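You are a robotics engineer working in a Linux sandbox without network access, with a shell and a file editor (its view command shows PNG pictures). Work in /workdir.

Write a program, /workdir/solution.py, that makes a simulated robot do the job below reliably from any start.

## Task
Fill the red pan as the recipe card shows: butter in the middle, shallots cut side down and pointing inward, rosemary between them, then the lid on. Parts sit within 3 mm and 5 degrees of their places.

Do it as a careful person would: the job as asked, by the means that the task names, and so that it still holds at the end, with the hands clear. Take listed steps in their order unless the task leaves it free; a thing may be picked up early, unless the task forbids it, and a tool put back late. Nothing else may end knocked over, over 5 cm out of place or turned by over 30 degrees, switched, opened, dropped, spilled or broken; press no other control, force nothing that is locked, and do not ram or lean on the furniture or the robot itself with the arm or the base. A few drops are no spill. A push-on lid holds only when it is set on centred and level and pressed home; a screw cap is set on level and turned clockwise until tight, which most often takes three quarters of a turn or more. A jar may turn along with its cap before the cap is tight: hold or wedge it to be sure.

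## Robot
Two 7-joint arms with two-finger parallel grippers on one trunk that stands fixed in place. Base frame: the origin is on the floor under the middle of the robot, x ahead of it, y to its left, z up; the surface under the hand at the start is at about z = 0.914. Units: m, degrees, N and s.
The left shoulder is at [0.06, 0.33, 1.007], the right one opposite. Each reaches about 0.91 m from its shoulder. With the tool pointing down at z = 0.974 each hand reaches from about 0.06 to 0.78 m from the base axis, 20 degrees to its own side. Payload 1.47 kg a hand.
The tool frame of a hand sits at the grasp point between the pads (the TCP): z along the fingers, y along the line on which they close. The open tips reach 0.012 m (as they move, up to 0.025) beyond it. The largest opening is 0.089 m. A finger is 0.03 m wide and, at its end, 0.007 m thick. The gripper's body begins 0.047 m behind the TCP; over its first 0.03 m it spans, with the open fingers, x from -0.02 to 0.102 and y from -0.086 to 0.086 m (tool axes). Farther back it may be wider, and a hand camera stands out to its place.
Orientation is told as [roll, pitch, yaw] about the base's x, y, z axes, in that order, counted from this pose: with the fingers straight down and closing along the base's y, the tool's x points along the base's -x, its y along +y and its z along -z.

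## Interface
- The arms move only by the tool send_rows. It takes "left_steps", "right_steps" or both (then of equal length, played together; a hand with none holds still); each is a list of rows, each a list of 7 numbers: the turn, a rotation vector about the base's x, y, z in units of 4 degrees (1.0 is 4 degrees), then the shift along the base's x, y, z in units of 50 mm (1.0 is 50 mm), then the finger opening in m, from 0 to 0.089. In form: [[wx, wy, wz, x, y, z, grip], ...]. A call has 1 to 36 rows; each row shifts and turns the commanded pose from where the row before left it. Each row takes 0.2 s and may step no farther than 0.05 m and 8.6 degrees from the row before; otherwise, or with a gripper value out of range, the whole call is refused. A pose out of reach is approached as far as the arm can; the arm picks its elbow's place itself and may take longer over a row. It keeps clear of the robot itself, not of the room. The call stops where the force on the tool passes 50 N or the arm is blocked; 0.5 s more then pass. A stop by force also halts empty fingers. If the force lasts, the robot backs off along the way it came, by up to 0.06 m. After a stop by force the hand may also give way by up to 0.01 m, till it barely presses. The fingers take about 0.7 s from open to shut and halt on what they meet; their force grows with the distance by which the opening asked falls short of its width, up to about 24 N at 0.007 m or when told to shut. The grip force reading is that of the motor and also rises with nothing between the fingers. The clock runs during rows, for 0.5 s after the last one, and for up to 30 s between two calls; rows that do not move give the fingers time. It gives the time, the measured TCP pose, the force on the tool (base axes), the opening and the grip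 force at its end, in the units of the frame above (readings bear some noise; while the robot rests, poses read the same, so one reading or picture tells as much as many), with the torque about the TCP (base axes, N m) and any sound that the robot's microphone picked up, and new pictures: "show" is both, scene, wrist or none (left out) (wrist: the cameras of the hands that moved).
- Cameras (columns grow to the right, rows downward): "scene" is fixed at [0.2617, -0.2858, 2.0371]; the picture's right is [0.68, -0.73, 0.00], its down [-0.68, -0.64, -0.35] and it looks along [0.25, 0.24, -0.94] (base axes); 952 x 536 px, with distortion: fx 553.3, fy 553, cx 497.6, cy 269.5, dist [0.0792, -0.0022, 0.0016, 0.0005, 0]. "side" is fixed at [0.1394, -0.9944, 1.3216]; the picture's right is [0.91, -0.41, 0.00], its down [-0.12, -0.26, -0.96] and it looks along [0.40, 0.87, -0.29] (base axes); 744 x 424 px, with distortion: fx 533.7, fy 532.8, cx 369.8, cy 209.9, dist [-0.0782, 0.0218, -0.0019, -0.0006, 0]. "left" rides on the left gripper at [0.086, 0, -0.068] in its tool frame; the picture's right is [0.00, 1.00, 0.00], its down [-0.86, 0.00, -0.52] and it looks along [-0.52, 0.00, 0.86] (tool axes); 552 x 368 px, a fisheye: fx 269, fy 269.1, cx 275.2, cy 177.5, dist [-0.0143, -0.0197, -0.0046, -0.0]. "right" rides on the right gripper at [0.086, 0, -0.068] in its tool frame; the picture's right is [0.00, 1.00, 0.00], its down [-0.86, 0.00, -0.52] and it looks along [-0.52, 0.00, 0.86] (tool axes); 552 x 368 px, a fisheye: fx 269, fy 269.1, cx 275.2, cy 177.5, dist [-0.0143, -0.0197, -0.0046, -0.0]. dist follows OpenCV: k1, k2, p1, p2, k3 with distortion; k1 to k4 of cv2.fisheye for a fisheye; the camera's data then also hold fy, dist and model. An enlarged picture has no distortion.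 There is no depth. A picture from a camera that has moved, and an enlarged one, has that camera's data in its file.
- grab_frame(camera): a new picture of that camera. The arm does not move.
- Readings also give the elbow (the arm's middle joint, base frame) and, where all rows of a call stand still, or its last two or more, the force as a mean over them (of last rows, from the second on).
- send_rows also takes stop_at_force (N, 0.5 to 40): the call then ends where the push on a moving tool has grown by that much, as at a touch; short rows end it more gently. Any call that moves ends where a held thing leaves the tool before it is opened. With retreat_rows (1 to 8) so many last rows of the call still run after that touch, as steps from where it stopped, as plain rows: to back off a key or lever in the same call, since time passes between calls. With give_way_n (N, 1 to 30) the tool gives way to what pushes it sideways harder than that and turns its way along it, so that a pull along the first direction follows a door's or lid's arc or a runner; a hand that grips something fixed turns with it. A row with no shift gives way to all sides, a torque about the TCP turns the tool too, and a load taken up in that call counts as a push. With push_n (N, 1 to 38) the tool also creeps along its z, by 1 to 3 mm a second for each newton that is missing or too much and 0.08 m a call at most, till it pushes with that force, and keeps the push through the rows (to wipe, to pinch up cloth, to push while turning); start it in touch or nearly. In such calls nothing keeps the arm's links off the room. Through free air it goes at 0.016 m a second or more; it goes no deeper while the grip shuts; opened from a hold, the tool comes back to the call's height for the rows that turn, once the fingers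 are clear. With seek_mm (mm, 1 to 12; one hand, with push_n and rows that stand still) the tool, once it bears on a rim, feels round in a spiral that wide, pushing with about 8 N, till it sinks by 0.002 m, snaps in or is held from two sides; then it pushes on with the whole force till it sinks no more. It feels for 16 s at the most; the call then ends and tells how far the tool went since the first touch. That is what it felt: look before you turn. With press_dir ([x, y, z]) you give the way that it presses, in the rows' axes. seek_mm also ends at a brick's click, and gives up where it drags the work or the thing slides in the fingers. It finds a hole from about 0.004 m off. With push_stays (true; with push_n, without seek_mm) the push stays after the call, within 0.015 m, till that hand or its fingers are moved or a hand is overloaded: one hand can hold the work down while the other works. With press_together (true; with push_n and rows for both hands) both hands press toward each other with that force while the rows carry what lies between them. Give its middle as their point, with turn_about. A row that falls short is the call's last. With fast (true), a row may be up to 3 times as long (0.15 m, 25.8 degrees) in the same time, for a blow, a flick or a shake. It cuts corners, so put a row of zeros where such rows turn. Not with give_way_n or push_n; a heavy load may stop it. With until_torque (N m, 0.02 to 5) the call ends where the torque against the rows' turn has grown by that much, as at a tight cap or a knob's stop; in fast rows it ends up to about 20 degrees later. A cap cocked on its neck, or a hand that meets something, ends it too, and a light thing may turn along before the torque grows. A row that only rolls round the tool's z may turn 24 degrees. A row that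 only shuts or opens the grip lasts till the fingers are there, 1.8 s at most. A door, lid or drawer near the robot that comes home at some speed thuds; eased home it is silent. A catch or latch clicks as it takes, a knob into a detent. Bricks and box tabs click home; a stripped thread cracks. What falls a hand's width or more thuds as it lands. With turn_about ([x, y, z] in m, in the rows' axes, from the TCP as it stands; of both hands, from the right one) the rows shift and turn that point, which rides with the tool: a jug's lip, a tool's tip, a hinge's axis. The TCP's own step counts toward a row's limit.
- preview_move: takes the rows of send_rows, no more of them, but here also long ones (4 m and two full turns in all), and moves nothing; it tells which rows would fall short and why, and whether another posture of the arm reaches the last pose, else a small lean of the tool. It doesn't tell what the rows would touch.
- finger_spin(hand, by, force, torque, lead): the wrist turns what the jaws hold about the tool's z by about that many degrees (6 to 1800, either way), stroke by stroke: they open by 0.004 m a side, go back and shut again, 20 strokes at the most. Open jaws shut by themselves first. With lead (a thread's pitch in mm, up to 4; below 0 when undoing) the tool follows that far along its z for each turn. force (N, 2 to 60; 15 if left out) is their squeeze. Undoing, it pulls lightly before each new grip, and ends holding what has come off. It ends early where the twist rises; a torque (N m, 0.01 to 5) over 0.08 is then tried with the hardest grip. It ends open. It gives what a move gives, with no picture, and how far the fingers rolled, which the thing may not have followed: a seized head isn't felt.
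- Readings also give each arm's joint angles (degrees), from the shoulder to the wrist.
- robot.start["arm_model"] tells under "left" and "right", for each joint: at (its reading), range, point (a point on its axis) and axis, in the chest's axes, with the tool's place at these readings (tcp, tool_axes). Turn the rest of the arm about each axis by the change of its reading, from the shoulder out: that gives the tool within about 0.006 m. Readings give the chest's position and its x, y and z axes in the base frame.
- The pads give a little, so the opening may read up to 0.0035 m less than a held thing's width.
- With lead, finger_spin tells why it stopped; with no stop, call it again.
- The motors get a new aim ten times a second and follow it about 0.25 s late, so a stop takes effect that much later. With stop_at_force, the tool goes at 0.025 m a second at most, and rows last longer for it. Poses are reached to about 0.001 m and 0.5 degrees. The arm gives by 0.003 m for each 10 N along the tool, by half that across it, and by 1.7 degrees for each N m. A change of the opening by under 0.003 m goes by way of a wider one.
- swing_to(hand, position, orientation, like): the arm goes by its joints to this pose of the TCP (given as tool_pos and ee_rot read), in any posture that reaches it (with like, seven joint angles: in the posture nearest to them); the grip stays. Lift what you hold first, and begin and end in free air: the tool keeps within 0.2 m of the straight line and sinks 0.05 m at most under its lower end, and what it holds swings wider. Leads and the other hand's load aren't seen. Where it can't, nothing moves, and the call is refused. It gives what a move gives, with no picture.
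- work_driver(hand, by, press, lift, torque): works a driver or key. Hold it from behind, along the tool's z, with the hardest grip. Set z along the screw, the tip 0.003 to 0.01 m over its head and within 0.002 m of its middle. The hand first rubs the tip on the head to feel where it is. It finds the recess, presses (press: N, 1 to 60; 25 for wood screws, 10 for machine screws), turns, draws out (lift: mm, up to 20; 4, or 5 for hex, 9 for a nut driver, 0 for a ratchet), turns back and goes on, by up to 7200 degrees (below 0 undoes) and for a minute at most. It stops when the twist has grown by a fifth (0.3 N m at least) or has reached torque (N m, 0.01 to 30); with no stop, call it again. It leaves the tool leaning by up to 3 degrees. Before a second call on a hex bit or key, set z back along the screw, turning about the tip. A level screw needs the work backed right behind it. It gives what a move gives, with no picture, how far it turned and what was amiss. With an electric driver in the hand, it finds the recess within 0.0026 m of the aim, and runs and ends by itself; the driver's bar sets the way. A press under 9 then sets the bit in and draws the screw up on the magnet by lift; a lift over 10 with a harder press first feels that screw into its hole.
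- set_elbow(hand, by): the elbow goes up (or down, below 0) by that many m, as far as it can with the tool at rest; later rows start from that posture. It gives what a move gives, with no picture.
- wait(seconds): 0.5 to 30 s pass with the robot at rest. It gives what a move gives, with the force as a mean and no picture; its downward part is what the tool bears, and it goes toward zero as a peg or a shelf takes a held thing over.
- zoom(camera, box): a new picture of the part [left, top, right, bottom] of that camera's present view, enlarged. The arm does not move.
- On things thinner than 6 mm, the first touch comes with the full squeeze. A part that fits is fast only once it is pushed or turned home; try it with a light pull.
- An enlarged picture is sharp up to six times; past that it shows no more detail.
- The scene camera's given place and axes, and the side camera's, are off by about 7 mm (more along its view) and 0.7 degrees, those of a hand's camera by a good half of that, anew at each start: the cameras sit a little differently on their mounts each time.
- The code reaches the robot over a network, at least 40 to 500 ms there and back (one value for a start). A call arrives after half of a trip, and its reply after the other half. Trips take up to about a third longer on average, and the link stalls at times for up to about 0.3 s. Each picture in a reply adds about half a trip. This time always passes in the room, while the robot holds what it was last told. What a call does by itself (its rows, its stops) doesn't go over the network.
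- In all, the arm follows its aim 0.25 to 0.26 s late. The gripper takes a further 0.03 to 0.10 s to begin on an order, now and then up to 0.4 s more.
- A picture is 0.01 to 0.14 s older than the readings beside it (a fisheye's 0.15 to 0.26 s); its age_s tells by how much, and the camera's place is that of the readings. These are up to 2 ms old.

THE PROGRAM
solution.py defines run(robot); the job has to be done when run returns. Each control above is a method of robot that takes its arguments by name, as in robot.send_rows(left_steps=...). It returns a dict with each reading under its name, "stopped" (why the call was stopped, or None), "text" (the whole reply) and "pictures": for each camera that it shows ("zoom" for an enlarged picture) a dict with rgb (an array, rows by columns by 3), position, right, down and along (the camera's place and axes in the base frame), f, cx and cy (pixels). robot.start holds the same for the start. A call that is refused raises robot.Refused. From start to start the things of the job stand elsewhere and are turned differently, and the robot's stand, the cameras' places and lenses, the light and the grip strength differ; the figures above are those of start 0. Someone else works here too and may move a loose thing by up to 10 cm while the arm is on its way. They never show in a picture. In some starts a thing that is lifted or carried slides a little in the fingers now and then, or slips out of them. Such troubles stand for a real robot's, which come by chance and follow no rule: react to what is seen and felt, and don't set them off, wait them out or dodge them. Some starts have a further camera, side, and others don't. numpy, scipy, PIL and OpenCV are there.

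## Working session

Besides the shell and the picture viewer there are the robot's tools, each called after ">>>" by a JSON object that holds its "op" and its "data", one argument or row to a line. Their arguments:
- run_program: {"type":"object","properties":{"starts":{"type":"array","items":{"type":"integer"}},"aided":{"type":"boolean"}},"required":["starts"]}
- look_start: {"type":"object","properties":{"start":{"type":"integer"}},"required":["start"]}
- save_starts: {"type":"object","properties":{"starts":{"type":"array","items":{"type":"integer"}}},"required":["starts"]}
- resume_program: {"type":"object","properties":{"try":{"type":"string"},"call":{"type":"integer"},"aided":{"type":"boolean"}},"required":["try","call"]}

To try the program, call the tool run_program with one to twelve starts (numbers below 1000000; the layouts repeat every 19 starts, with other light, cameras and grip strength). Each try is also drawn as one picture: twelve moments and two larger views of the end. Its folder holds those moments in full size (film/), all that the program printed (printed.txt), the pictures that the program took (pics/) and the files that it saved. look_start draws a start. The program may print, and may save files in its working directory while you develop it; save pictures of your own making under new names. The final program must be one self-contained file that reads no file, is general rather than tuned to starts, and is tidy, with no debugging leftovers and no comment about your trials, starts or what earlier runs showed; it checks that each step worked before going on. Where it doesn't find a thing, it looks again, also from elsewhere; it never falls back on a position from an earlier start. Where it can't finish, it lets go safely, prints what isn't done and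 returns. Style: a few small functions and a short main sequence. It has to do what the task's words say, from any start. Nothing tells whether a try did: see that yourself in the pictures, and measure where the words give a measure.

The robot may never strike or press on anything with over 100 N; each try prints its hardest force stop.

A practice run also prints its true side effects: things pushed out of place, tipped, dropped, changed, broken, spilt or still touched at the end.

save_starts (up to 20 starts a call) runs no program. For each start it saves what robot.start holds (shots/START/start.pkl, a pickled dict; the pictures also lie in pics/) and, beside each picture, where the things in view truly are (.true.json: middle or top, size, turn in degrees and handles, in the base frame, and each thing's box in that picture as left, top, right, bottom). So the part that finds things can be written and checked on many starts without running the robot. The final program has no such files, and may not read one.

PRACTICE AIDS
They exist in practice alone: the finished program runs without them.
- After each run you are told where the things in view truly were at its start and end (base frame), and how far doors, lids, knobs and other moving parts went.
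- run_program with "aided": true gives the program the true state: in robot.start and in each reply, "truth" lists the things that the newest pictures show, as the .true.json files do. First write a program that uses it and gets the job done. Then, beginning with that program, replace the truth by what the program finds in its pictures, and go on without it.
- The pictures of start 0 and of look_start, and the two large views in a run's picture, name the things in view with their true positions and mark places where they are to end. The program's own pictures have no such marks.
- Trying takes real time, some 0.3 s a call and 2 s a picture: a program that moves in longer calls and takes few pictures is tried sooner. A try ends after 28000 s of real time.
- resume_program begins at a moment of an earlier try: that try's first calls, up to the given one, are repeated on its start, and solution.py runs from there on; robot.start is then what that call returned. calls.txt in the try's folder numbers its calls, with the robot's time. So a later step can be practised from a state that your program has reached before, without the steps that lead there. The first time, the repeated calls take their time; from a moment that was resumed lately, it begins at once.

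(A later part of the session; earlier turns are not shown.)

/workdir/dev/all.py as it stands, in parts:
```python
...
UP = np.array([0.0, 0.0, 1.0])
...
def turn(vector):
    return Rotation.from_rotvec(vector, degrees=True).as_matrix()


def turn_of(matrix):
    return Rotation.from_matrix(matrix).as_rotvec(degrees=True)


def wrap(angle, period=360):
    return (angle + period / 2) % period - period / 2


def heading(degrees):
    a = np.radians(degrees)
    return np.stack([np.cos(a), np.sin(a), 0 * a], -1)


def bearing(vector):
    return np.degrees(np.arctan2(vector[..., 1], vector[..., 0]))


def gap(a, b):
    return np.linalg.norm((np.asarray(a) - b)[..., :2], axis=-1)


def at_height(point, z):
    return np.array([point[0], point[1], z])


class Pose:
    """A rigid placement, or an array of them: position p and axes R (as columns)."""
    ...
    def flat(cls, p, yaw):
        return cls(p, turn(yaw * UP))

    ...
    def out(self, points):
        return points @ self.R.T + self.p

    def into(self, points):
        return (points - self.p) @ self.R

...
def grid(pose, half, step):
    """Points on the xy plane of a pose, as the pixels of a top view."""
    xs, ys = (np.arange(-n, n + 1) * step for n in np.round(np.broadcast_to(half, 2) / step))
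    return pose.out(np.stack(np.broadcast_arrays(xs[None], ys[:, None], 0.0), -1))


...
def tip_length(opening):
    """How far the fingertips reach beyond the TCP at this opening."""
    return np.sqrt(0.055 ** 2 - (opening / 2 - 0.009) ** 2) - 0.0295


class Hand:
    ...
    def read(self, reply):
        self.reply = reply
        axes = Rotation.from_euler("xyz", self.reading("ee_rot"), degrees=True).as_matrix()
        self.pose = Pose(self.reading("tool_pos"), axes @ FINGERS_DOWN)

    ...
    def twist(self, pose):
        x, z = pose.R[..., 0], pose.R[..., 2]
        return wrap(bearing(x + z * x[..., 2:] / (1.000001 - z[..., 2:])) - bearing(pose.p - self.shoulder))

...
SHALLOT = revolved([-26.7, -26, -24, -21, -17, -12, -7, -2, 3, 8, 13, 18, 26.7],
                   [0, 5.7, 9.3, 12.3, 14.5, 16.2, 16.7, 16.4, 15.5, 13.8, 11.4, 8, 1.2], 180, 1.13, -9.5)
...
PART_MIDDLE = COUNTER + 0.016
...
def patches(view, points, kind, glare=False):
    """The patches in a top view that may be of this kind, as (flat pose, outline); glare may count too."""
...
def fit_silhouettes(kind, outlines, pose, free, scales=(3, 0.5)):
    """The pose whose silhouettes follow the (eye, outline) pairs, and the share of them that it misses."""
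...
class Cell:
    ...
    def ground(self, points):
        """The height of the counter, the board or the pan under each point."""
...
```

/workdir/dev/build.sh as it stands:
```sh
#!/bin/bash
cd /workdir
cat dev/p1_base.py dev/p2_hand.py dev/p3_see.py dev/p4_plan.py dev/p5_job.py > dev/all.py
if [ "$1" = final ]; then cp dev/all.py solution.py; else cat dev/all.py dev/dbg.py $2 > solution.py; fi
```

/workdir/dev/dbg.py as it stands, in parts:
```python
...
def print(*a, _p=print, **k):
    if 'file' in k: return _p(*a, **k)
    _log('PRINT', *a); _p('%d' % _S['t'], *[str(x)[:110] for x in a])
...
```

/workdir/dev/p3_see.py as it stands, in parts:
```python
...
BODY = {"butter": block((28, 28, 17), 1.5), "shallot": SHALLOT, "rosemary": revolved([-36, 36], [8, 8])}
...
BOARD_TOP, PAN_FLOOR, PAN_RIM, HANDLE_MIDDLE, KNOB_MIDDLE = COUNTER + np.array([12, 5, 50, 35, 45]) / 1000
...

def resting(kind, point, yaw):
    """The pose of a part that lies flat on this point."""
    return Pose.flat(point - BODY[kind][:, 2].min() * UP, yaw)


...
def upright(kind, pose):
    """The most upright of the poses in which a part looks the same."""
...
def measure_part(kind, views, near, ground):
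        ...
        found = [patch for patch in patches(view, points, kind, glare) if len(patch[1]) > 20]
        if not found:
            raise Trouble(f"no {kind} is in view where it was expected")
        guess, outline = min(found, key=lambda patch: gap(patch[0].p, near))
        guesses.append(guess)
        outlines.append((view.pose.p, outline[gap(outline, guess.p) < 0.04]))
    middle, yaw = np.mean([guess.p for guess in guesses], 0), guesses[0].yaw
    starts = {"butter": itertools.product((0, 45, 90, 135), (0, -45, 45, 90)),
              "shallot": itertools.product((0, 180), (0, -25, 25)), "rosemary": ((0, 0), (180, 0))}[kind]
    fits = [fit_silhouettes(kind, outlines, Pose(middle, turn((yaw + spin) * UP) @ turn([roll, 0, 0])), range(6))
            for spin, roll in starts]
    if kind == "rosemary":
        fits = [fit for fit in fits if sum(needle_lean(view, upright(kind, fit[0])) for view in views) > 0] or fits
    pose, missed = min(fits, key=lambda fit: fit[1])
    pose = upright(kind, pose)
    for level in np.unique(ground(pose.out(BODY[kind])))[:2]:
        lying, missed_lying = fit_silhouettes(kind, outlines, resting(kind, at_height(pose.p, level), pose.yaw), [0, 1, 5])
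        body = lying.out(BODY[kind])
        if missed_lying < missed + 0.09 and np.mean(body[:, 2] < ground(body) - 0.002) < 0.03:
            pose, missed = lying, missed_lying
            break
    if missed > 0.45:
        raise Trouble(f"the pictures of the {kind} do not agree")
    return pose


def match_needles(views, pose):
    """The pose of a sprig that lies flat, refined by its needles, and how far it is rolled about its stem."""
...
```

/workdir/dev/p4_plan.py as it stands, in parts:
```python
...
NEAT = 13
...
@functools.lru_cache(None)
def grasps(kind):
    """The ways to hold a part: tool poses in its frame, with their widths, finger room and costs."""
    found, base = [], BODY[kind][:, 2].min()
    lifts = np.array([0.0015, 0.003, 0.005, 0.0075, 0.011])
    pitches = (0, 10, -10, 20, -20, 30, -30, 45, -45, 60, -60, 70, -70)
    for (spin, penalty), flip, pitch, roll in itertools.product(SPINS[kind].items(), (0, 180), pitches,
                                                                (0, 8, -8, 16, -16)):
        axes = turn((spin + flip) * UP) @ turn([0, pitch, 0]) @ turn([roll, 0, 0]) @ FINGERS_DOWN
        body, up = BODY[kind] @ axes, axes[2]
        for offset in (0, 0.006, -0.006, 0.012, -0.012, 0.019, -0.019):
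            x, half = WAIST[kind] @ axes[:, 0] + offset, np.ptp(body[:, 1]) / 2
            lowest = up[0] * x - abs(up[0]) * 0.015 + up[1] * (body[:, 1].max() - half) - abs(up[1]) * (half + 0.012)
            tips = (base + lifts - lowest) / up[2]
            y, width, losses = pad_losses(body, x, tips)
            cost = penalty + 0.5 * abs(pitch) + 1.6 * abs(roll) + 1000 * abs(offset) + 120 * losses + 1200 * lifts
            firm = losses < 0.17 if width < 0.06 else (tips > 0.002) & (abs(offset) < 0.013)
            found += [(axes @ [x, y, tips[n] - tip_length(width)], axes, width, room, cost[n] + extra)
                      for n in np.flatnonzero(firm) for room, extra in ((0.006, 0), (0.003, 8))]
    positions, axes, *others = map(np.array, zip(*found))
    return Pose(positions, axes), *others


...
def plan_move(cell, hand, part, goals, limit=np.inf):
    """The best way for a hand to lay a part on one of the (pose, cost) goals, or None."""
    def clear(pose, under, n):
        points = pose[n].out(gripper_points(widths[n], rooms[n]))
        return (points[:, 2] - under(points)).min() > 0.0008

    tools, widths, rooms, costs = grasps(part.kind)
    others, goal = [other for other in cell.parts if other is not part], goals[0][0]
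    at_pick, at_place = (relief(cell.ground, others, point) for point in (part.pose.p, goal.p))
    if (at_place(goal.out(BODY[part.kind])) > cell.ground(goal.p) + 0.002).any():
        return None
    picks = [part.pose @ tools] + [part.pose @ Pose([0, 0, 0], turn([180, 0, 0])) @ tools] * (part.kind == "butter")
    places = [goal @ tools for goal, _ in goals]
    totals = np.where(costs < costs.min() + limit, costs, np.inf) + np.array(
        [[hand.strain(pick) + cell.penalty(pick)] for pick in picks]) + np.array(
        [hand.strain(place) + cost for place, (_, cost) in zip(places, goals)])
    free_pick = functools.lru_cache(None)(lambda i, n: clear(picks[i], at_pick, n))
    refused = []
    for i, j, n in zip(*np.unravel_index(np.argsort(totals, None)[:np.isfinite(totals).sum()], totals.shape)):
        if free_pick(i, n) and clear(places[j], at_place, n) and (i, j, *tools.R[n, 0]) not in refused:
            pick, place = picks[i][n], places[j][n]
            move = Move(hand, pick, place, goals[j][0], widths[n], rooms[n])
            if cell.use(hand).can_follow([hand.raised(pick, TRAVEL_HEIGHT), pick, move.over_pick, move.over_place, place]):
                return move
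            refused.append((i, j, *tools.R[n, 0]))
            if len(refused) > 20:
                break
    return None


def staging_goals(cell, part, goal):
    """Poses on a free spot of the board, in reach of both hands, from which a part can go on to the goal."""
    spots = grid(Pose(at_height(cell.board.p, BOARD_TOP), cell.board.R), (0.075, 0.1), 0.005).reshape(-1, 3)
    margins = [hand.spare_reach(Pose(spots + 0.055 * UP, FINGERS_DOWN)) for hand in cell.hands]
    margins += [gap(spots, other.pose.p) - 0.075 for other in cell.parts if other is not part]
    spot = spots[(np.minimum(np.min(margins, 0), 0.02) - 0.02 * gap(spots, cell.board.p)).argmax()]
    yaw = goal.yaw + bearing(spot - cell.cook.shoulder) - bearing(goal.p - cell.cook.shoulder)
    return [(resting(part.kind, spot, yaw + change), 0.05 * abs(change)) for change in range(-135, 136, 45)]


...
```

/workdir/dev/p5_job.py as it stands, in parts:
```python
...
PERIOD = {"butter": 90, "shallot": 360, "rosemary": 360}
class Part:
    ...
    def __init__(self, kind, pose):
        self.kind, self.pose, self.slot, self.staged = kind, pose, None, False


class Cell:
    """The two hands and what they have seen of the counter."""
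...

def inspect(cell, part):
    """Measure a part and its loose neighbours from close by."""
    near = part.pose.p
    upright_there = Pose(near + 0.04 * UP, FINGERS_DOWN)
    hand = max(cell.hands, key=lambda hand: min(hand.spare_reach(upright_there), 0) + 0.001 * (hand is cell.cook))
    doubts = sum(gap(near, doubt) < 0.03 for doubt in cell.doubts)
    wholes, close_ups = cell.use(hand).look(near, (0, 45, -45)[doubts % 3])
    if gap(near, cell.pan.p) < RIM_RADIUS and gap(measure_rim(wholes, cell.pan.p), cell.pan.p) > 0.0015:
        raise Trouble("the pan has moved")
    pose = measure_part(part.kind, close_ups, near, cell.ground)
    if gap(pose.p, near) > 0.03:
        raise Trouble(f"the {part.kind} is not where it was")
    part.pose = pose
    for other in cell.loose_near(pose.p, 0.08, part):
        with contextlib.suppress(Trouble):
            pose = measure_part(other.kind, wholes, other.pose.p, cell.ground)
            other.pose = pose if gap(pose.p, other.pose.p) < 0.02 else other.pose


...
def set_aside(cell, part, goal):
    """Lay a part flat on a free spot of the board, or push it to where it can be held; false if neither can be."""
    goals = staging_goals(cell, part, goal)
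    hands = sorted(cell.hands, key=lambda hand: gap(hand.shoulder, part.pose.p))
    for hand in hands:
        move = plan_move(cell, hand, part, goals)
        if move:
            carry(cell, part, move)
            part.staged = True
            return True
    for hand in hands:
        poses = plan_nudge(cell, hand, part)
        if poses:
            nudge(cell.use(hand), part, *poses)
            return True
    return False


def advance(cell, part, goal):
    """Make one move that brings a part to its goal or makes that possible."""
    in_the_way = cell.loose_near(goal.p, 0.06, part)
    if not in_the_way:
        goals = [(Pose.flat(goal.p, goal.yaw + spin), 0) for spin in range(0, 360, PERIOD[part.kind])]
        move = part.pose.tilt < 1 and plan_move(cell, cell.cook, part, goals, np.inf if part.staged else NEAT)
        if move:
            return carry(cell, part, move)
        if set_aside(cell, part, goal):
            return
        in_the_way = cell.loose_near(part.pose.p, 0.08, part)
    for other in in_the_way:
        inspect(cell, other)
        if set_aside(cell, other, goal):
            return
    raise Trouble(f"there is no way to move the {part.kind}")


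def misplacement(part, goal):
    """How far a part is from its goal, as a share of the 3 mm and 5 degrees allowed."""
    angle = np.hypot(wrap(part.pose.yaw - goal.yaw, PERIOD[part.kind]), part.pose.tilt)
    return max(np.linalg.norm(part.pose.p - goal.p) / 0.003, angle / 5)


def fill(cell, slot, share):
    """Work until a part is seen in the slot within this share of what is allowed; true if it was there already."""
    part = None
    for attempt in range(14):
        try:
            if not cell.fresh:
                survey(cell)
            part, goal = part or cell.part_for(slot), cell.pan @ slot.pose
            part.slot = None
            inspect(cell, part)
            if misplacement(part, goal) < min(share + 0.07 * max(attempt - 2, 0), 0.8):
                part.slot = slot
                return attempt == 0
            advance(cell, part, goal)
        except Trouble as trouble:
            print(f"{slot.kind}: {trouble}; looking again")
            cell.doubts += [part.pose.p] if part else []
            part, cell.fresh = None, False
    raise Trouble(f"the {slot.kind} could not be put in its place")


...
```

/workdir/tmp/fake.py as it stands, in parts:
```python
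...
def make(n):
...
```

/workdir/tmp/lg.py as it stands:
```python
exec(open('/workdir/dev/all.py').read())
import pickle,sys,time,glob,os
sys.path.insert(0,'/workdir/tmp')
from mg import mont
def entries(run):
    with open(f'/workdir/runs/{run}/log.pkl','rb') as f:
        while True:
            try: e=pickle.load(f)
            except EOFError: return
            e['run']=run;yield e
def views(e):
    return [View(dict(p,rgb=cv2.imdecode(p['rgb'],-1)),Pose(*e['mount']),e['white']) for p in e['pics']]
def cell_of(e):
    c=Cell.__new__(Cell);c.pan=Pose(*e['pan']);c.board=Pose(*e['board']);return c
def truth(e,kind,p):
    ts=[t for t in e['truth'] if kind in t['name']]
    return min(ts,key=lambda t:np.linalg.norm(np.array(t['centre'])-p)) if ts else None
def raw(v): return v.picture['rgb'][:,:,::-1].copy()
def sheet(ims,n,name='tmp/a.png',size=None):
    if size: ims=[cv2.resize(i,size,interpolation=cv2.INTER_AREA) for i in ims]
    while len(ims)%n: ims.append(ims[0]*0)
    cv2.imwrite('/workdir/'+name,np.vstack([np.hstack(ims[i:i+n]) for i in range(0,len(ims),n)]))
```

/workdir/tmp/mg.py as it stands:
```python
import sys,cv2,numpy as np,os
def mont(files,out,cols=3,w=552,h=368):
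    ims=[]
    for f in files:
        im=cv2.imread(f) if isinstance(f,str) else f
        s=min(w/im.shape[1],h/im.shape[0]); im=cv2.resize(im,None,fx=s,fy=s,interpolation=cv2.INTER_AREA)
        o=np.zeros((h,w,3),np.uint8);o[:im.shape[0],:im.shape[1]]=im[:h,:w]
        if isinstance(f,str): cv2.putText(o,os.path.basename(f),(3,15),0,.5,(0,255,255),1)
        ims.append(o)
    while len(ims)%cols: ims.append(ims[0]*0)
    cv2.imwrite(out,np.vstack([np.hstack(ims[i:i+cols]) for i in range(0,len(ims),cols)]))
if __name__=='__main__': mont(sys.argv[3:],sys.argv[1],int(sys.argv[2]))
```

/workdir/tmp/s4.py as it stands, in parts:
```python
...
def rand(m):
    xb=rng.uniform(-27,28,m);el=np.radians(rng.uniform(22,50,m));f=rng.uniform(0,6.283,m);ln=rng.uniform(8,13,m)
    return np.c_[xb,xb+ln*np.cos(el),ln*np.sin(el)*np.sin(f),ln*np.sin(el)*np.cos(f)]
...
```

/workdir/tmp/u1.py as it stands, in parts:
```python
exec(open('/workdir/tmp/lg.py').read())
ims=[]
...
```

View /workdir/tmp/a.png

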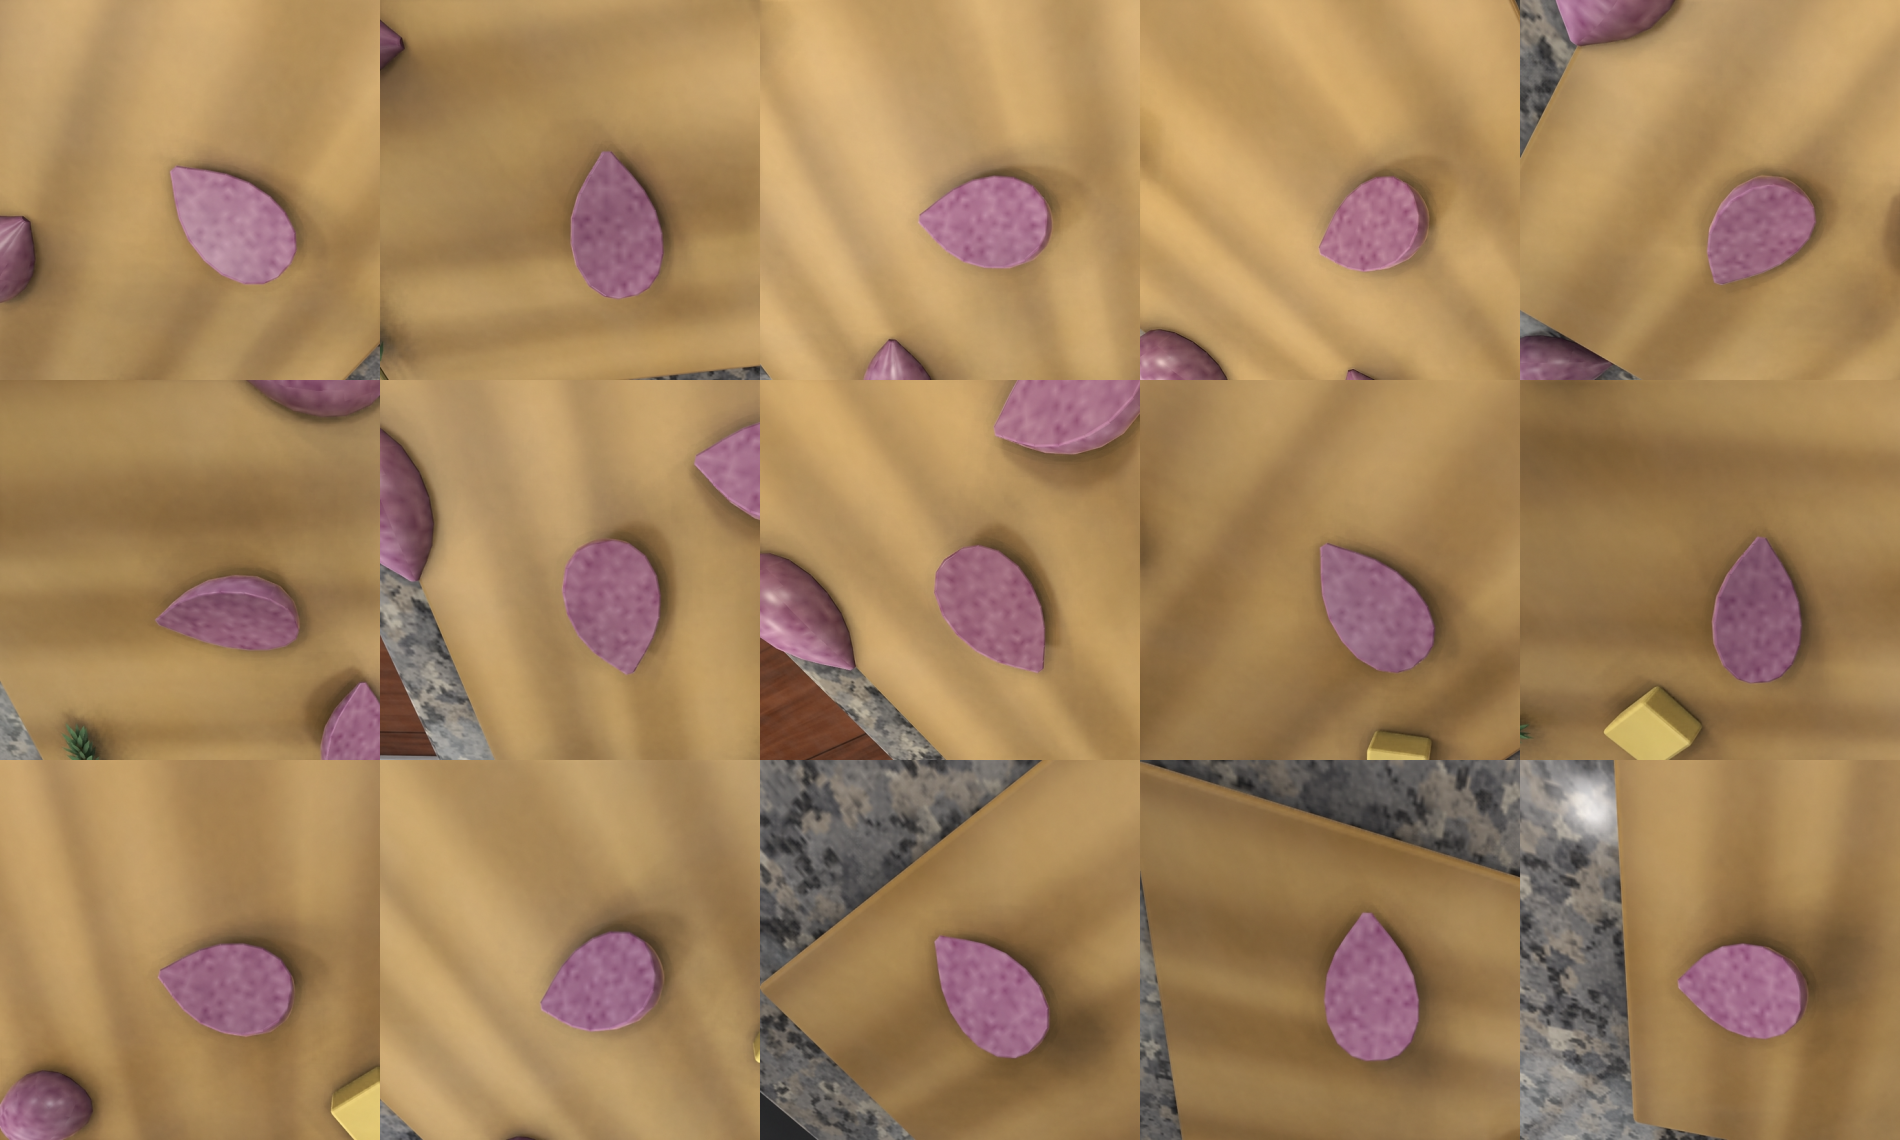

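```bash
cd /workdir; export OMP_NUM_THREADS=1; cat > tmp/u2.py <<'E'
exec(open('/workdir/tmp/lg.py').read())
def fits_of(vs,near):
    points = grid(Pose(at_height(near, PART_MIDDLE)), 0.075, 0.0003);outlines=[];gs=[]
    for view in vs:
        found=[p for p in patches(view,points,'shallot') if len(p[1])>20]
        g,o=min(found,key=lambda p:gap(p[0].p,near));gs.append(g);outlines.append((view.pose.p,o[gap(o,g.p)<.04]))
    mid,yaw=np.mean([g.p for g in gs],0),gs[0].yaw
    return [fit_silhouettes('shallot',outlines,Pose(mid,turn((yaw+sp)*UP)@turn([r,0,0])),range(6)) for sp in(0,180) for r in (0,-25,25,180,150,210)]
for run in sys.argv[2:]:
  for e in entries(run):
    if e['tag']!='look' or e['kind']!='shallot': continue
    t=truth(e,'shallot',e['point'])
    if not t or gap(e['point'],np.array(t['centre']))>.03: continue
    if sys.argv[1]=='up' and t['tilt']<90: continue
    if sys.argv[1]=='tilt' and t['tilt']<3 and np.random.rand()>.06: continue
    c=cell_of(e);F=fits_of(views(e)[2:],e['point']);out=[]
    for side in (0,1):
        f=[x for x in F if (x[0].tilt>90)==side]
        if not f: out.append('-');continue
        p,m=min(f,key=lambda x:x[1]);b=p.out(SHALLOT)
        out.append('miss %.2f tilt %3.0f err %s yaw %.0f clear %.1f'%(m,p.tilt,np.round((p.p-t['centre'])*1000,1),wrap(p.yaw-t['yaw']),(b[:,2]-c.ground(b)).min()*1000))
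    print(run,e['n'],t['tilt'],' | '.join(out),flush=True)
E
(python3 tmp/u2.py up 014_start23 014_start35 > tmp/o1.txt & python3 tmp/u2.py tilt $(ls runs | grep '^011_') > tmp/o2.txt; wait); cat tmp/o1.txt tmp/o2.txt
```

```text
014_start23 62 143 miss 0.25 tilt  14 err [ 5.5  2.5 15.5] yaw -1 clear 9.0 | miss 0.08 tilt 145 err [-0.3 -0.5  0.6] yaw -0 clear -0.8
014_start23 68 143 miss 0.28 tilt  17 err [ 6.   1.9 14.7] yaw -3 clear 8.8 | miss 0.12 tilt 144 err [-0.4 -0.7  0.4] yaw -0 clear -1.1
014_start23 74 143 miss 0.25 tilt  16 err [ 4.8  3.6 14.9] yaw -1 clear 6.6 | miss 0.07 tilt 142 err [-0.3 -0.3  0.5] yaw -0 clear -1.0
014_start23 80 143 miss 0.14 tilt  29 err [ 8.   2.4 14.6] yaw -1 clear 6.5 | miss 0.08 tilt 145 err [-0.1 -0.7  1. ] yaw 1 clear -0.4
014_start23 88 143 miss 0.24 tilt  19 err [ 6.   2.3 14.6] yaw -0 clear 7.9 | miss 0.08 tilt 143 err [-0.4 -0.7  0.7] yaw 1 clear -0.8
014_start23 124 152 miss 0.30 tilt  51 err [ 1.8  2.2 11.4] yaw -6 clear -0.5 | miss 0.03 tilt 152 err [ 0.4 -0.1  0.6] yaw -1 clear -1.1
014_start23 130 152 miss 0.39 tilt  53 err [ 3.3  2.4 11.4] yaw -11 clear -1.7 | miss 0.05 tilt 152 err [0.4 0.1 0.7] yaw -1 clear -0.9
014_start23 136 152 miss 0.51 tilt  31 err [ 0.4 -7.   5.1] yaw 5 clear -3.9 | miss 0.09 tilt 152 err [0.5 0.1 0.5] yaw -1 clear -1.0
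014_start23 142 152 miss 0.26 tilt   7 err [-0.1 -4.7 15.9] yaw 1 clear 12.4 | miss 0.07 tilt 151 err [ 0.2 -0.1  0.8] yaw -1 clear -0.7
014_start23 150 152 miss 0.27 tilt  11 err [-0.1 -5.3 16.2] yaw 1 clear 11.8 | miss 0.09 tilt 151 err [0.3 0.1 0.7] yaw -1 clear -0.8
014_start35 64 143 miss 0.23 tilt  12 err [ 4.8  3.  15.7] yaw -1 clear 8.8 | miss 0.06 tilt 144 err [ 0.2 -0.3  0.7] yaw -1 clear -0.7
014_start35 70 143 miss 0.26 tilt  14 err [ 6.2  2.7 15.6] yaw -1 clear 9.2 | miss 0.08 tilt 144 err [ 0.2 -0.3  0.7] yaw -1 clear -0.8
014_start35 76 143 miss 0.30 tilt  17 err [ 5.9  3.1 13.8] yaw -3 clear 6.4 | miss 0.06 tilt 141 err [0.1 0.2 0.9] yaw -0 clear -0.7
014_start35 82 143 miss 0.13 tilt  37 err [ 9.   2.3 13.6] yaw -2 clear 4.6 | miss 0.07 tilt 146 err [ 0.2 -0.6  0.7] yaw -0 clear -0.6
014_start35 90 143 miss 0.22 tilt  22 err [ 6.7  2.7 15.1] yaw -0 clear 7.9 | miss 0.12 tilt 143 err [-0.2 -0.7  1.1] yaw 1 clear -0.4
014_start35 133 157 miss 0.13 tilt  22 err [ 3.1  5.8 15.1] yaw -2 clear 6.0 | miss 0.12 tilt 158 err [0.9 0.2 0.3] yaw -0 clear -0.4
014_start35 139 157 miss 0.27 tilt  20 err [ 1.6  6.9 16.4] yaw 1 clear 6.4 | miss 0.11 tilt 154 err [0.2 0.8 0.9] yaw 1 clear 0.1
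014_start35 145 157 miss 0.21 tilt  21 err [ 2.6  5.9 16.4] yaw -1 clear 6.9 | miss 0.08 tilt 155 err [ 0.9 -0.   1.3] yaw 1 clear 0.6
014_start35 153 157 miss 0.21 tilt  26 err [ 3.7  4.9 14.3] yaw -3 clear 6.3 | miss 0.12 tilt 154 err [ 0.  -0.3  0.6] yaw 0 clear -0.1
011_start38 69 23 miss 0.09 tilt  21 err [0.8 0.4 0.4] yaw 0 clear -0.1 | miss 0.20 tilt 170 err [  4.3   1.8 -12.1] yaw 3 clear -10.9
011_start38 101 0 miss 0.07 tilt   4 err [ 0.9 -0.3  0.2] yaw 0 clear -1.6 | miss 0.19 tilt 179 err [  0.1  -0.  -15.5] yaw -0 clear -15.9
011_start38 195 17 miss 0.11 tilt  15 err [0.7 0.  0.8] yaw -1 clear 0.6 | miss 0.13 tilt 159 err [  4.8  -1.3 -13.3] yaw -0 clear -13.0
011_start38 256 14 miss 0.05 tilt  14 err [ 0.9 -0.3  0.9] yaw -1 clear -0.9 | miss 0.08 tilt 155 err [ -2.3  -3.9 -13.8] yaw -0 clear -9.8
011_start38 319 0 miss 0.05 tilt   7 err [0.4 1.  1. ] yaw 2 clear -1.8 | miss 0.08 tilt 168 err [ -1.8  -0.2 -15. ] yaw 0 clear -14.9
011_start39 309 22 miss 0.04 tilt  17 err [ 0.8 -1.   1.4] yaw -1 clear -0.8 | miss 0.06 tilt 160 err [ -1.6  -5.4 -13.8] yaw -2 clear -15.3
011_start39 369 22 miss 0.04 tilt  20 err [ 0.1 -0.6  0.7] yaw -0 clear 0.9 | miss 0.09 tilt 171 err [ -1.7  -3.8 -14. ] yaw -2 clear -11.1
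011_start39 445 0 miss 0.09 tilt   3 err [ 0.6 -0.3  1. ] yaw -1 clear -0.8 | miss 0.12 tilt 175 err [  0.1   0.  -14.9] yaw -0 clear -14.7
011_start40 154 0 miss 0.13 tilt  35 err [ 4.7 -0.9 -1.7] yaw 2 clear -10.0 | miss 0.14 tilt 171 err [ -0.4   0.5 -15.3] yaw -1 clear -15.1
011_start40 209 20 miss 0.04 tilt  18 err [ 0.2 -0.4 -0.1] yaw -0 clear -0.1 | miss 0.20 tilt 166 err [  4.    1.1 -13. ] yaw 2 clear -9.1
011_start40 275 25 miss 0.03 tilt  25 err [-0.4 -0.9  0.2] yaw 0 clear 0.4 | miss 0.06 tilt 161 err [ -6.5  -0.2 -14.7] yaw 1 clear -16.2
011_start40 620 0 miss 0.06 tilt   1 err [-0.4 -0.2  0.2] yaw 0 clear -0.9 | miss 0.10 tilt 170 err [ -1.5   0.  -15.8] yaw 1 clear -15.6
011_start41 106 16 miss 0.08 tilt  15 err [-1.  -0.5  0.8] yaw -0 clear -0.3 | miss 0.10 tilt 172 err [ -3.9  -1.2 -14.9] yaw 1 clear -10.7
011_start41 217 0 miss 0.06 tilt   3 err [-0.9  0.2 -0.1] yaw 1 clear -1.6 | miss 0.07 tilt 169 err [ -2.   -0.3 -16.3] yaw 1 clear -16.5
011_start41 254 0 miss 0.06 tilt   2 err [0.2 0.3 0.1] yaw 0 clear -1.0 | miss 0.10 tilt 173 err [ -0.7  -0.4 -15.9] yaw -0 clear -15.6
011_start41 284 19 miss 0.06 tilt  18 err [-0.4 -0.4  0.3] yaw -1 clear 0.2 | miss 0.17 tilt 167 err [ -1.8  -2.7 -14.7] yaw -0 clear -11.5
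011_start42 97 0 miss 0.06 tilt   4 err [-0.1 -0.1  0.2] yaw -1 clear -1.4 | miss 0.14 tilt 174 err [ -0.3   1.1 -15.3] yaw -0 clear -15.4
011_start42 228 29 miss 0.05 tilt  29 err [0.  0.2 1.5] yaw -1 clear 1.2 | miss 0.08 tilt 158 err [ -7.1  -0.1 -13. ] yaw -0 clear -15.8
011_start42 274 25 miss 0.03 tilt  25 err [-0.4  0.9  1.2] yaw -1 clear 1.4 | miss 0.05 tilt 160 err [ -6.3  -1.1 -13.8] yaw -1 clear -15.2
011_start43 450 0 miss 0.16 tilt   6 err [-0.2 -0.8  0.6] yaw -1 clear -1.7 | miss 0.17 tilt 169 err [  0.3   0.9 -14.5] yaw -2 clear -14.0
011_start44 67 0 miss 0.04 tilt   9 err [0.9 1.6 0.9] yaw -1 clear -1.9 | miss 0.07 tilt 164 err [ -0.9  -1.5 -15.1] yaw -2 clear -15.2
011_start44 127 18 miss 0.08 tilt  24 err [ 1.1 -0.5 -0.1] yaw 0 clear -1.1 | miss 0.10 tilt 167 err [ -4.2   0.6 -15.7] yaw -0 clear -9.8
011_start45 167 0 miss 0.04 tilt   5 err [0.6 1.  1.1] yaw 0 clear -0.8 | miss 0.04 tilt 166 err [ -0.6  -1.3 -15.1] yaw 1 clear -15.2
011_start45 618 0 miss 0.03 tilt   2 err [ 0.2 -0.4  0.3] yaw 0 clear -1.1 | miss 0.04 tilt 174 err [ -0.3   0.7 -16.3] yaw 0 clear -16.2
011_start46 265 0 miss 0.03 tilt  24 err [ 2.8  3.2 -0.1] yaw -0 clear -6.7 | miss 0.05 tilt 168 err [  0.   -1.2 -15.7] yaw 1 clear -15.8
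011_start46 298 24 miss 0.04 tilt  22 err [1.  0.1 0.4] yaw 1 clear -1.2 | miss 0.19 tilt 177 err [  4.1   0.7 -13.2] yaw 3 clear -11.6
011_start46 573 0 miss 0.03 tilt   3 err [ 0.8 -0.2  0.5] yaw 0 clear -1.2 | miss 0.08 tilt 170 err [ -0.7   0.3 -15.7] yaw 2 clear -15.5
011_start48 108 22 miss 0.04 tilt  14 err [-1.7 -0.2  0.8] yaw 0 clear -1.8 | miss 0.06 tilt 165 err [ -5.7   0.8 -15.2] yaw -1 clear -12.6
011_start48 171 20 miss 0.04 tilt  20 err [-0.  -0.9  1.2] yaw -0 clear 0.8 | miss 0.10 tilt 168 err [ -0.2  -4.9 -13.4] yaw -2 clear -13.0
011_start48 234 23 miss 0.05 tilt  22 err [ 0.1 -0.   0.8] yaw -0 clear 0.4 | miss 0.11 tilt 166 err [  0.   -4.5 -13.4] yaw -2 clear -14.5
011_start48 286 0 miss 0.08 tilt   5 err [ 0.8 -0.8  0.7] yaw -0 clear -1.5 | miss 0.12 tilt 175 err [  0.4  -0.6 -15. ] yaw -0 clear -14.9
011_start49 225 26 miss 0.05 tilt  26 err [ 0.  -0.1  0.8] yaw 0 clear 1.0 | miss 0.06 tilt 157 err [ -7.   -0.5 -14.3] yaw 1 clear -17.1
```

```bash
cd /workdir; export OMP_NUM_THREADS=1; python3 - <<'E'
p='dev/p3_see.py';s=open(p).read()
s=s.replace('''"shallot": itertools.product((0, 180), (0, -25, 25)),''','''"shallot": itertools.product((0, 180), (0, -25, 25, -155, 155)),''')
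s=s.replace('''    pose, missed = min(fits, key=lambda fit: fit[1])
    pose = upright(kind, pose)
''','''    pose, missed = min(fits, key=lambda fit: fit[1] + 6 * abs(clearance(fit[0]).min()))
    pose = upright(kind, pose)
''')
s=s.replace('''        body = lying.out(BODY[kind])
        if missed_lying < missed + 0.09 and np.mean(body[:, 2] < ground(body) - 0.002) < 0.03:
''','''        if missed_lying < missed + 0.09 and np.mean(clearance(lying) < -0.002) < 0.03:
''')
s=s.replace('''    points = grid(Pose(at_height(near, PART_MIDDLE)), 0.075, 0.0003)
    outlines, guesses, glare''','''    def clearance(pose):
        body = pose.out(BODY[kind])
        return body[:, 2] - ground(body)

    points = grid(Pose(at_height(near, PART_MIDDLE)), 0.075, 0.0003)
    outlines, guesses, glare''')
s=s.replace('''def resting(kind, point, yaw):
    """The pose of a part that lies flat on this point."""
    return Pose.flat(point - BODY[kind][:, 2].min() * UP, yaw)
''','''def resting(kind, point, yaw, lean=0 * UP):
    """The pose of a part that lies on this point: flat, or leaned about its own axes."""
    axes = turn(yaw * UP) @ turn(lean)
    return Pose(point - (BODY[kind] @ axes[2]).min() * UP, axes)
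''')
open(p,'w').write(s)

p='dev/p4_plan.py';s=open(p).read()
s=s.replace('''def grasps(kind):
    """The ways to hold a part: tool poses in its frame, with their widths, finger room and costs."""
    found, base = [], BODY[kind][:, 2].min()
''','''def grasps(kind, upturned):
    """The ways to hold a part: tool poses in its frame, with their widths, finger room and costs."""
    over = turn([180 * upturned, 0, 0])
    found, base = [], (BODY[kind] @ over[2]).min()
''')
s=s.replace('''        body, up = BODY[kind] @ axes, axes[2]
''','''        axes, up = over @ axes, axes[2]
        body = BODY[kind] @ axes
''')
s=s.replace("grasps(part.kind)","grasps(part.kind, part.upturned)")
s=s.replace('''def staging_goals(cell, part, goal):
    """Poses on a free spot of the board, in reach of both hands, from which a part can go on to the goal."""
''','''def staging_goals(cell, part, goal, leans):
    """Poses on a free spot of the board, in reach of both hands, from which a part can go on to the goal."""
''')
s=s.replace('''    return [(resting(part.kind, spot, yaw + change), 0.05 * abs(change)) for change in range(-135, 136, 45)]
''','''    return [(resting(part.kind, spot, yaw + change, lean), 0.05 * abs(change) + 1.5 * abs(lean[1]))
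            for change in range(-135, 181, 45) for lean in leans]


def ways_to_right(part):
    """Lists of leans to set a part down with, the best list first: a rolled sprig goes back by one of its
    eight sides, and an upturned shallot is stood on end, so that it falls on its cut face."""
    if part.upturned:
        return [[[0, pitch, 0] for pitch in (-62, -50, -35, 35, 50, 62)]]
    return [[[-45 * np.sign(part.roll), 0, 0]]] * bool(part.roll) + [[0 * UP]]
''')
open(p,'w').write(s)

p='dev/p5_job.py';s=open(p).read()
s=s.replace('''        self.kind, self.pose, self.slot, self.staged = kind, pose, None, False
''','''        self.kind, self.pose, self.roll, self.slot, self.staged = kind, pose, 0, None, False

    @property
    def upturned(self):
        return self.kind == "shallot" and bool(self.pose.tilt > 100)
''')
s=s.replace('''    part.pose = pose
    for other in cell.loose_near''','''    part.pose, part.roll = match_needles(close_ups, pose) if part.kind == "rosemary" and pose.tilt < 1 else (pose, 0)
    for other in cell.loose_near''')
s=s.replace('''    """Lay a part flat on a free spot of the board, or push it to where it can be held; false if neither can be."""
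    goals = staging_goals(cell, part, goal)
    hands = sorted(cell.hands, key=lambda hand: gap(hand.shoulder, part.pose.p))
    for hand in hands:
        move = plan_move(cell, hand, part, goals)
''','''    """Right a part on a free spot of the board, or push it to where it can be held; false if neither can be."""
    hands = sorted(cell.hands, key=lambda hand: gap(hand.shoulder, part.pose.p))
    for leans, hand in itertools.product(ways_to_right(part), hands):
        move = plan_move(cell, hand, part, staging_goals(cell, part, goal, leans))
''')
s=s.replace('''        move = part.pose.tilt < 1 and plan_move(cell, cell.cook, part, goals, np.inf if part.staged else NEAT)
''','''        level = part.pose.tilt < 1 and not part.roll
        move = level and plan_move(cell, cell.cook, part, goals, np.inf if part.staged else NEAT)
''')
s=s.replace('''    angle = np.hypot(wrap(part.pose.yaw - goal.yaw, PERIOD[part.kind]), part.pose.tilt)
''','''    angle = np.linalg.norm([wrap(part.pose.yaw - goal.yaw, PERIOD[part.kind]), part.pose.tilt, part.roll])
''')
s=s.replace('''    part = None
    for attempt in range(14):
''','''    part = None
    for attempt in range(24):
''')
s=s.replace('''            inspect(cell, part)
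            if misplacement(part, goal) < min(share + 0.07 * max(attempt - 2, 0), 0.8):
                part.slot = slot
                return attempt == 0
''','''            inspect(cell, part)
            part.roll *= attempt < 14
            if misplacement(part, goal) < share:
                part.slot = slot
                return attempt == 0
            if gap(part.pose.p, goal.p) < 0.01:
                share = min(share + 0.07, 0.8)
''')
open(p,'w').write(s)
E
bash dev/build.sh; cat > tmp/e4.py <<'E'
exec(open('/workdir/tmp/fake.py').read())
Cell.use=lambda s,h:h
def show(m,part):
    if not m: return 'none'
    g=part.pose.R.T@m.pick.R;h=m.hand
    return h.name+' lean %.0f/%.0f twist %.0f/%.0f spin %.0f pitch %.0f roll %.0f'%(180-m.pick.tilt,180-m.place.tilt,h.twist(m.pick),h.twist(m.place),wrap(bearing(g[:,1])-90,180),np.degrees(np.arcsin(g[2,0])),np.degrees(np.arcsin(g[2,1])))+str(np.round(part.pose.into(m.pick.out(UP*tip_length(m.width)))*1000,1))+' goal tilt %.0f'%m.goal.tilt
def carry(c,part,m): print('   ',show(m,part),end=' ')
def nudge(*a): print('nudge',end=' ')
rng=np.random.default_rng(1)
for lay in map(int,sys.argv[2:]):
    c=make(lay)
    if sys.argv[1]=='r':
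      for part in [p for p in c.parts if p.kind=='rosemary' and p.pose.tilt<1]:
        part.roll=rng.choice([-45,45]);t=time.time();print(lay,set_aside(c,part,c.pan),'%.1fs'%(time.time()-t))
        old=part.pose;G=staging_goals(c,part,c.pan,[0*UP]);part.pose=G[3][0];t=time.time();print(lay,'staged',set_aside(c,part,c.pan),'%.1fs'%(time.time()-t));part.pose=old
    else:
      part=[p for p in c.parts if p.kind=='shallot'][0]
      for where in('board','pan','pan'):
        spot=staging_goals(c,part,c.pan,[0*UP])[0][0].p if where=='board' else c.pan.p+heading(rng.uniform(0,360))*rng.uniform(0,.075)
        lean=turn_of(turn([0,rng.choice([0,10,23,37]),0])@turn([180+rng.choice([0,0,20,-28]),0,0]))
        part.pose=resting('shallot',at_height(spot,BOARD_TOP if where=='board' else PAN_FLOOR),rng.uniform(0,360),lean)
        t=time.time();print(lay,where,'tilt %.0f'%part.pose.tilt,end='');print(set_aside(c,part,c.pan),'%.1fs'%(time.time()-t),flush=True)
E
(timeout 500 python3 tmp/e4.py r 2 7 11 12 13 14 > tmp/o1.txt 2>&1 & timeout 500 python3 tmp/e4.py s 0 2 4 7 11 16 > tmp/o2.txt 2>&1; wait); cat tmp/o1.txt tmp/o2.txt
```

```text
    left lean 0/0 twist 38/-70 spin 0 pitch 0 roll 0[12.   0.  -6.5] goal tilt 0 2 True 2.4s
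    left lean 0/45 twist 18/18 spin 90 pitch 0 roll 0[ 0.  12.  -6.5] goal tilt 45 2 staged True 0.3s
    left lean 45/0 twist -87/69 spin 90 pitch 45 roll 0[ 0.  12.9  4.1] goal tilt 45 7 True 0.6s
    left lean 0/45 twist -109/-110 spin -90 pitch 0 roll 0[ -0.  -12.   -6.5] goal tilt 45 7 staged True 0.2s
    left lean 45/0 twist 15/21 spin 90 pitch 45 roll 0[-0.  11.4  5.6] goal tilt 45 11 True 0.5s
    left lean 45/0 twist 21/21 spin 90 pitch 45 roll 0[ 0.  12.9  4.1] goal tilt 45 11 staged True 1.0s
    left lean 0/45 twist -80/-118 spin -90 pitch 0 roll 0[ -0.  -12.   -6.5] goal tilt 45 11 True 0.4s
    left lean 45/0 twist 17/17 spin 90 pitch 45 roll 0[-0.  12.9  4.1] goal tilt 45 11 staged True 0.6s
    left lean 0/45 twist 83/12 spin 90 pitch 0 roll 0[ 0.  12.  -6.5] goal tilt 45 12 True 0.2s
    left lean 0/45 twist 12/12 spin 90 pitch 0 roll 0[ 0.  12.  -6.5] goal tilt 45 12 staged True 0.3s
    left lean 20/20 twist -13/-81 spin 0 pitch 20 roll 0[-20.3   0.    0.1] goal tilt 0 12 True 0.6s
    left lean 0/45 twist 12/12 spin 90 pitch 0 roll 0[ 0.  12.  -6.5] goal tilt 45 12 staged True 0.4s
    left lean 0/45 twist -144/-113 spin -90 pitch 0 roll 0[ -0.  -12.   -6.5] goal tilt 45 13 True 0.6s
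    left lean 45/0 twist 22/21 spin 90 pitch 45 roll 0[ 0.  12.9  4.1] goal tilt 45 13 staged True 0.8s
    left lean 0/45 twist -111/-108 spin -90 pitch 0 roll 0[  0.  -12.   -6.5] goal tilt 45 13 True 0.3s
    left lean 45/0 twist 27/27 spin 90 pitch 45 roll 0[-0.  12.9  4.1] goal tilt 45 13 staged True 0.9s
    left lean 0/0 twist -25/-69 spin 0 pitch 0 roll 0[-6.   0.  -6.5] goal tilt 0 14 True 1.0s
    left lean 0/45 twist 21/22 spin 90 pitch 0 roll 0[ 0.  12.  -6.5] goal tilt 45 14 staged True 0.4s
    left lean 0/45 twist -77/16 spin 90 pitch 0 roll 0[-0.  12.  -6.5] goal tilt 45 14 True 0.3s
    left lean 0/45 twist 15/16 spin 90 pitch 0 roll 0[ 0.  12.  -6.5] goal tilt 45 14 staged True 0.4s
0 board tilt 158    left lean 59/49 twist -12/-113 spin 8 pitch -70 roll -3[-10.7  -0.7 -11.1] goal tilt 62 True 3.4s
0 pan tilt 180False 1.8s
0 pan tilt 150    right lean 46/49 twist -28/123 spin 8 pitch -70 roll -3[ -9.6  -0.8 -17.1] goal tilt 62 True 0.8s
2 board tilt 135    left lean 29/58 twist 58/-75 spin 0 pitch 60 roll 0[-9.7  0.  -5.1] goal tilt 62 True 0.8s
2 pan tilt 180False 2.1s
2 pan tilt 143    right lean 23/58 twist -101/-53 spin 0 pitch 60 roll 0[-9.7  0.  -5.1] goal tilt 62 True 0.8s
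4 board tilt 152False 2.3s
4 pan tilt 144    right lean 28/65 twist 100/128 spin -29 pitch 60 roll -8[ -3.2   0.1 -15.3] goal tilt 62 True 1.2s
4 pan tilt 157    right lean 47/48 twist -24/131 spin 0 pitch -70 roll -0[-6.9 -0.  -9.7] goal tilt 62 True 0.8s
7 board tilt 158    left lean 59/49 twist 57/-103 spin 8 pitch -70 roll -3[-10.7  -0.7 -11.1] goal tilt 62 True 0.8s
7 pan tilt 158False 1.6s
7 pan tilt 143    right lean 33/48 twist 9/-90 spin 0 pitch -70 roll -0[-6.9  0.  -9.7] goal tilt 62 True 0.7s
11 board tilt 158    left lean 61/48 twist -39/-107 spin 0 pitch -70 roll -0[ -5.9   0.  -15.7] goal tilt 62 True 0.9s
11 pan tilt 150False 2.0s
11 pan tilt 180False 2.4s
16 board tilt 160False 2.2s
16 pan tilt 170False 2.9s
16 pan tilt 135    right lean 16/65 twist 5/-68 spin -29 pitch 60 roll -8[-4.9  0.1 -9.3] goal tilt 62 True 0.9s
```

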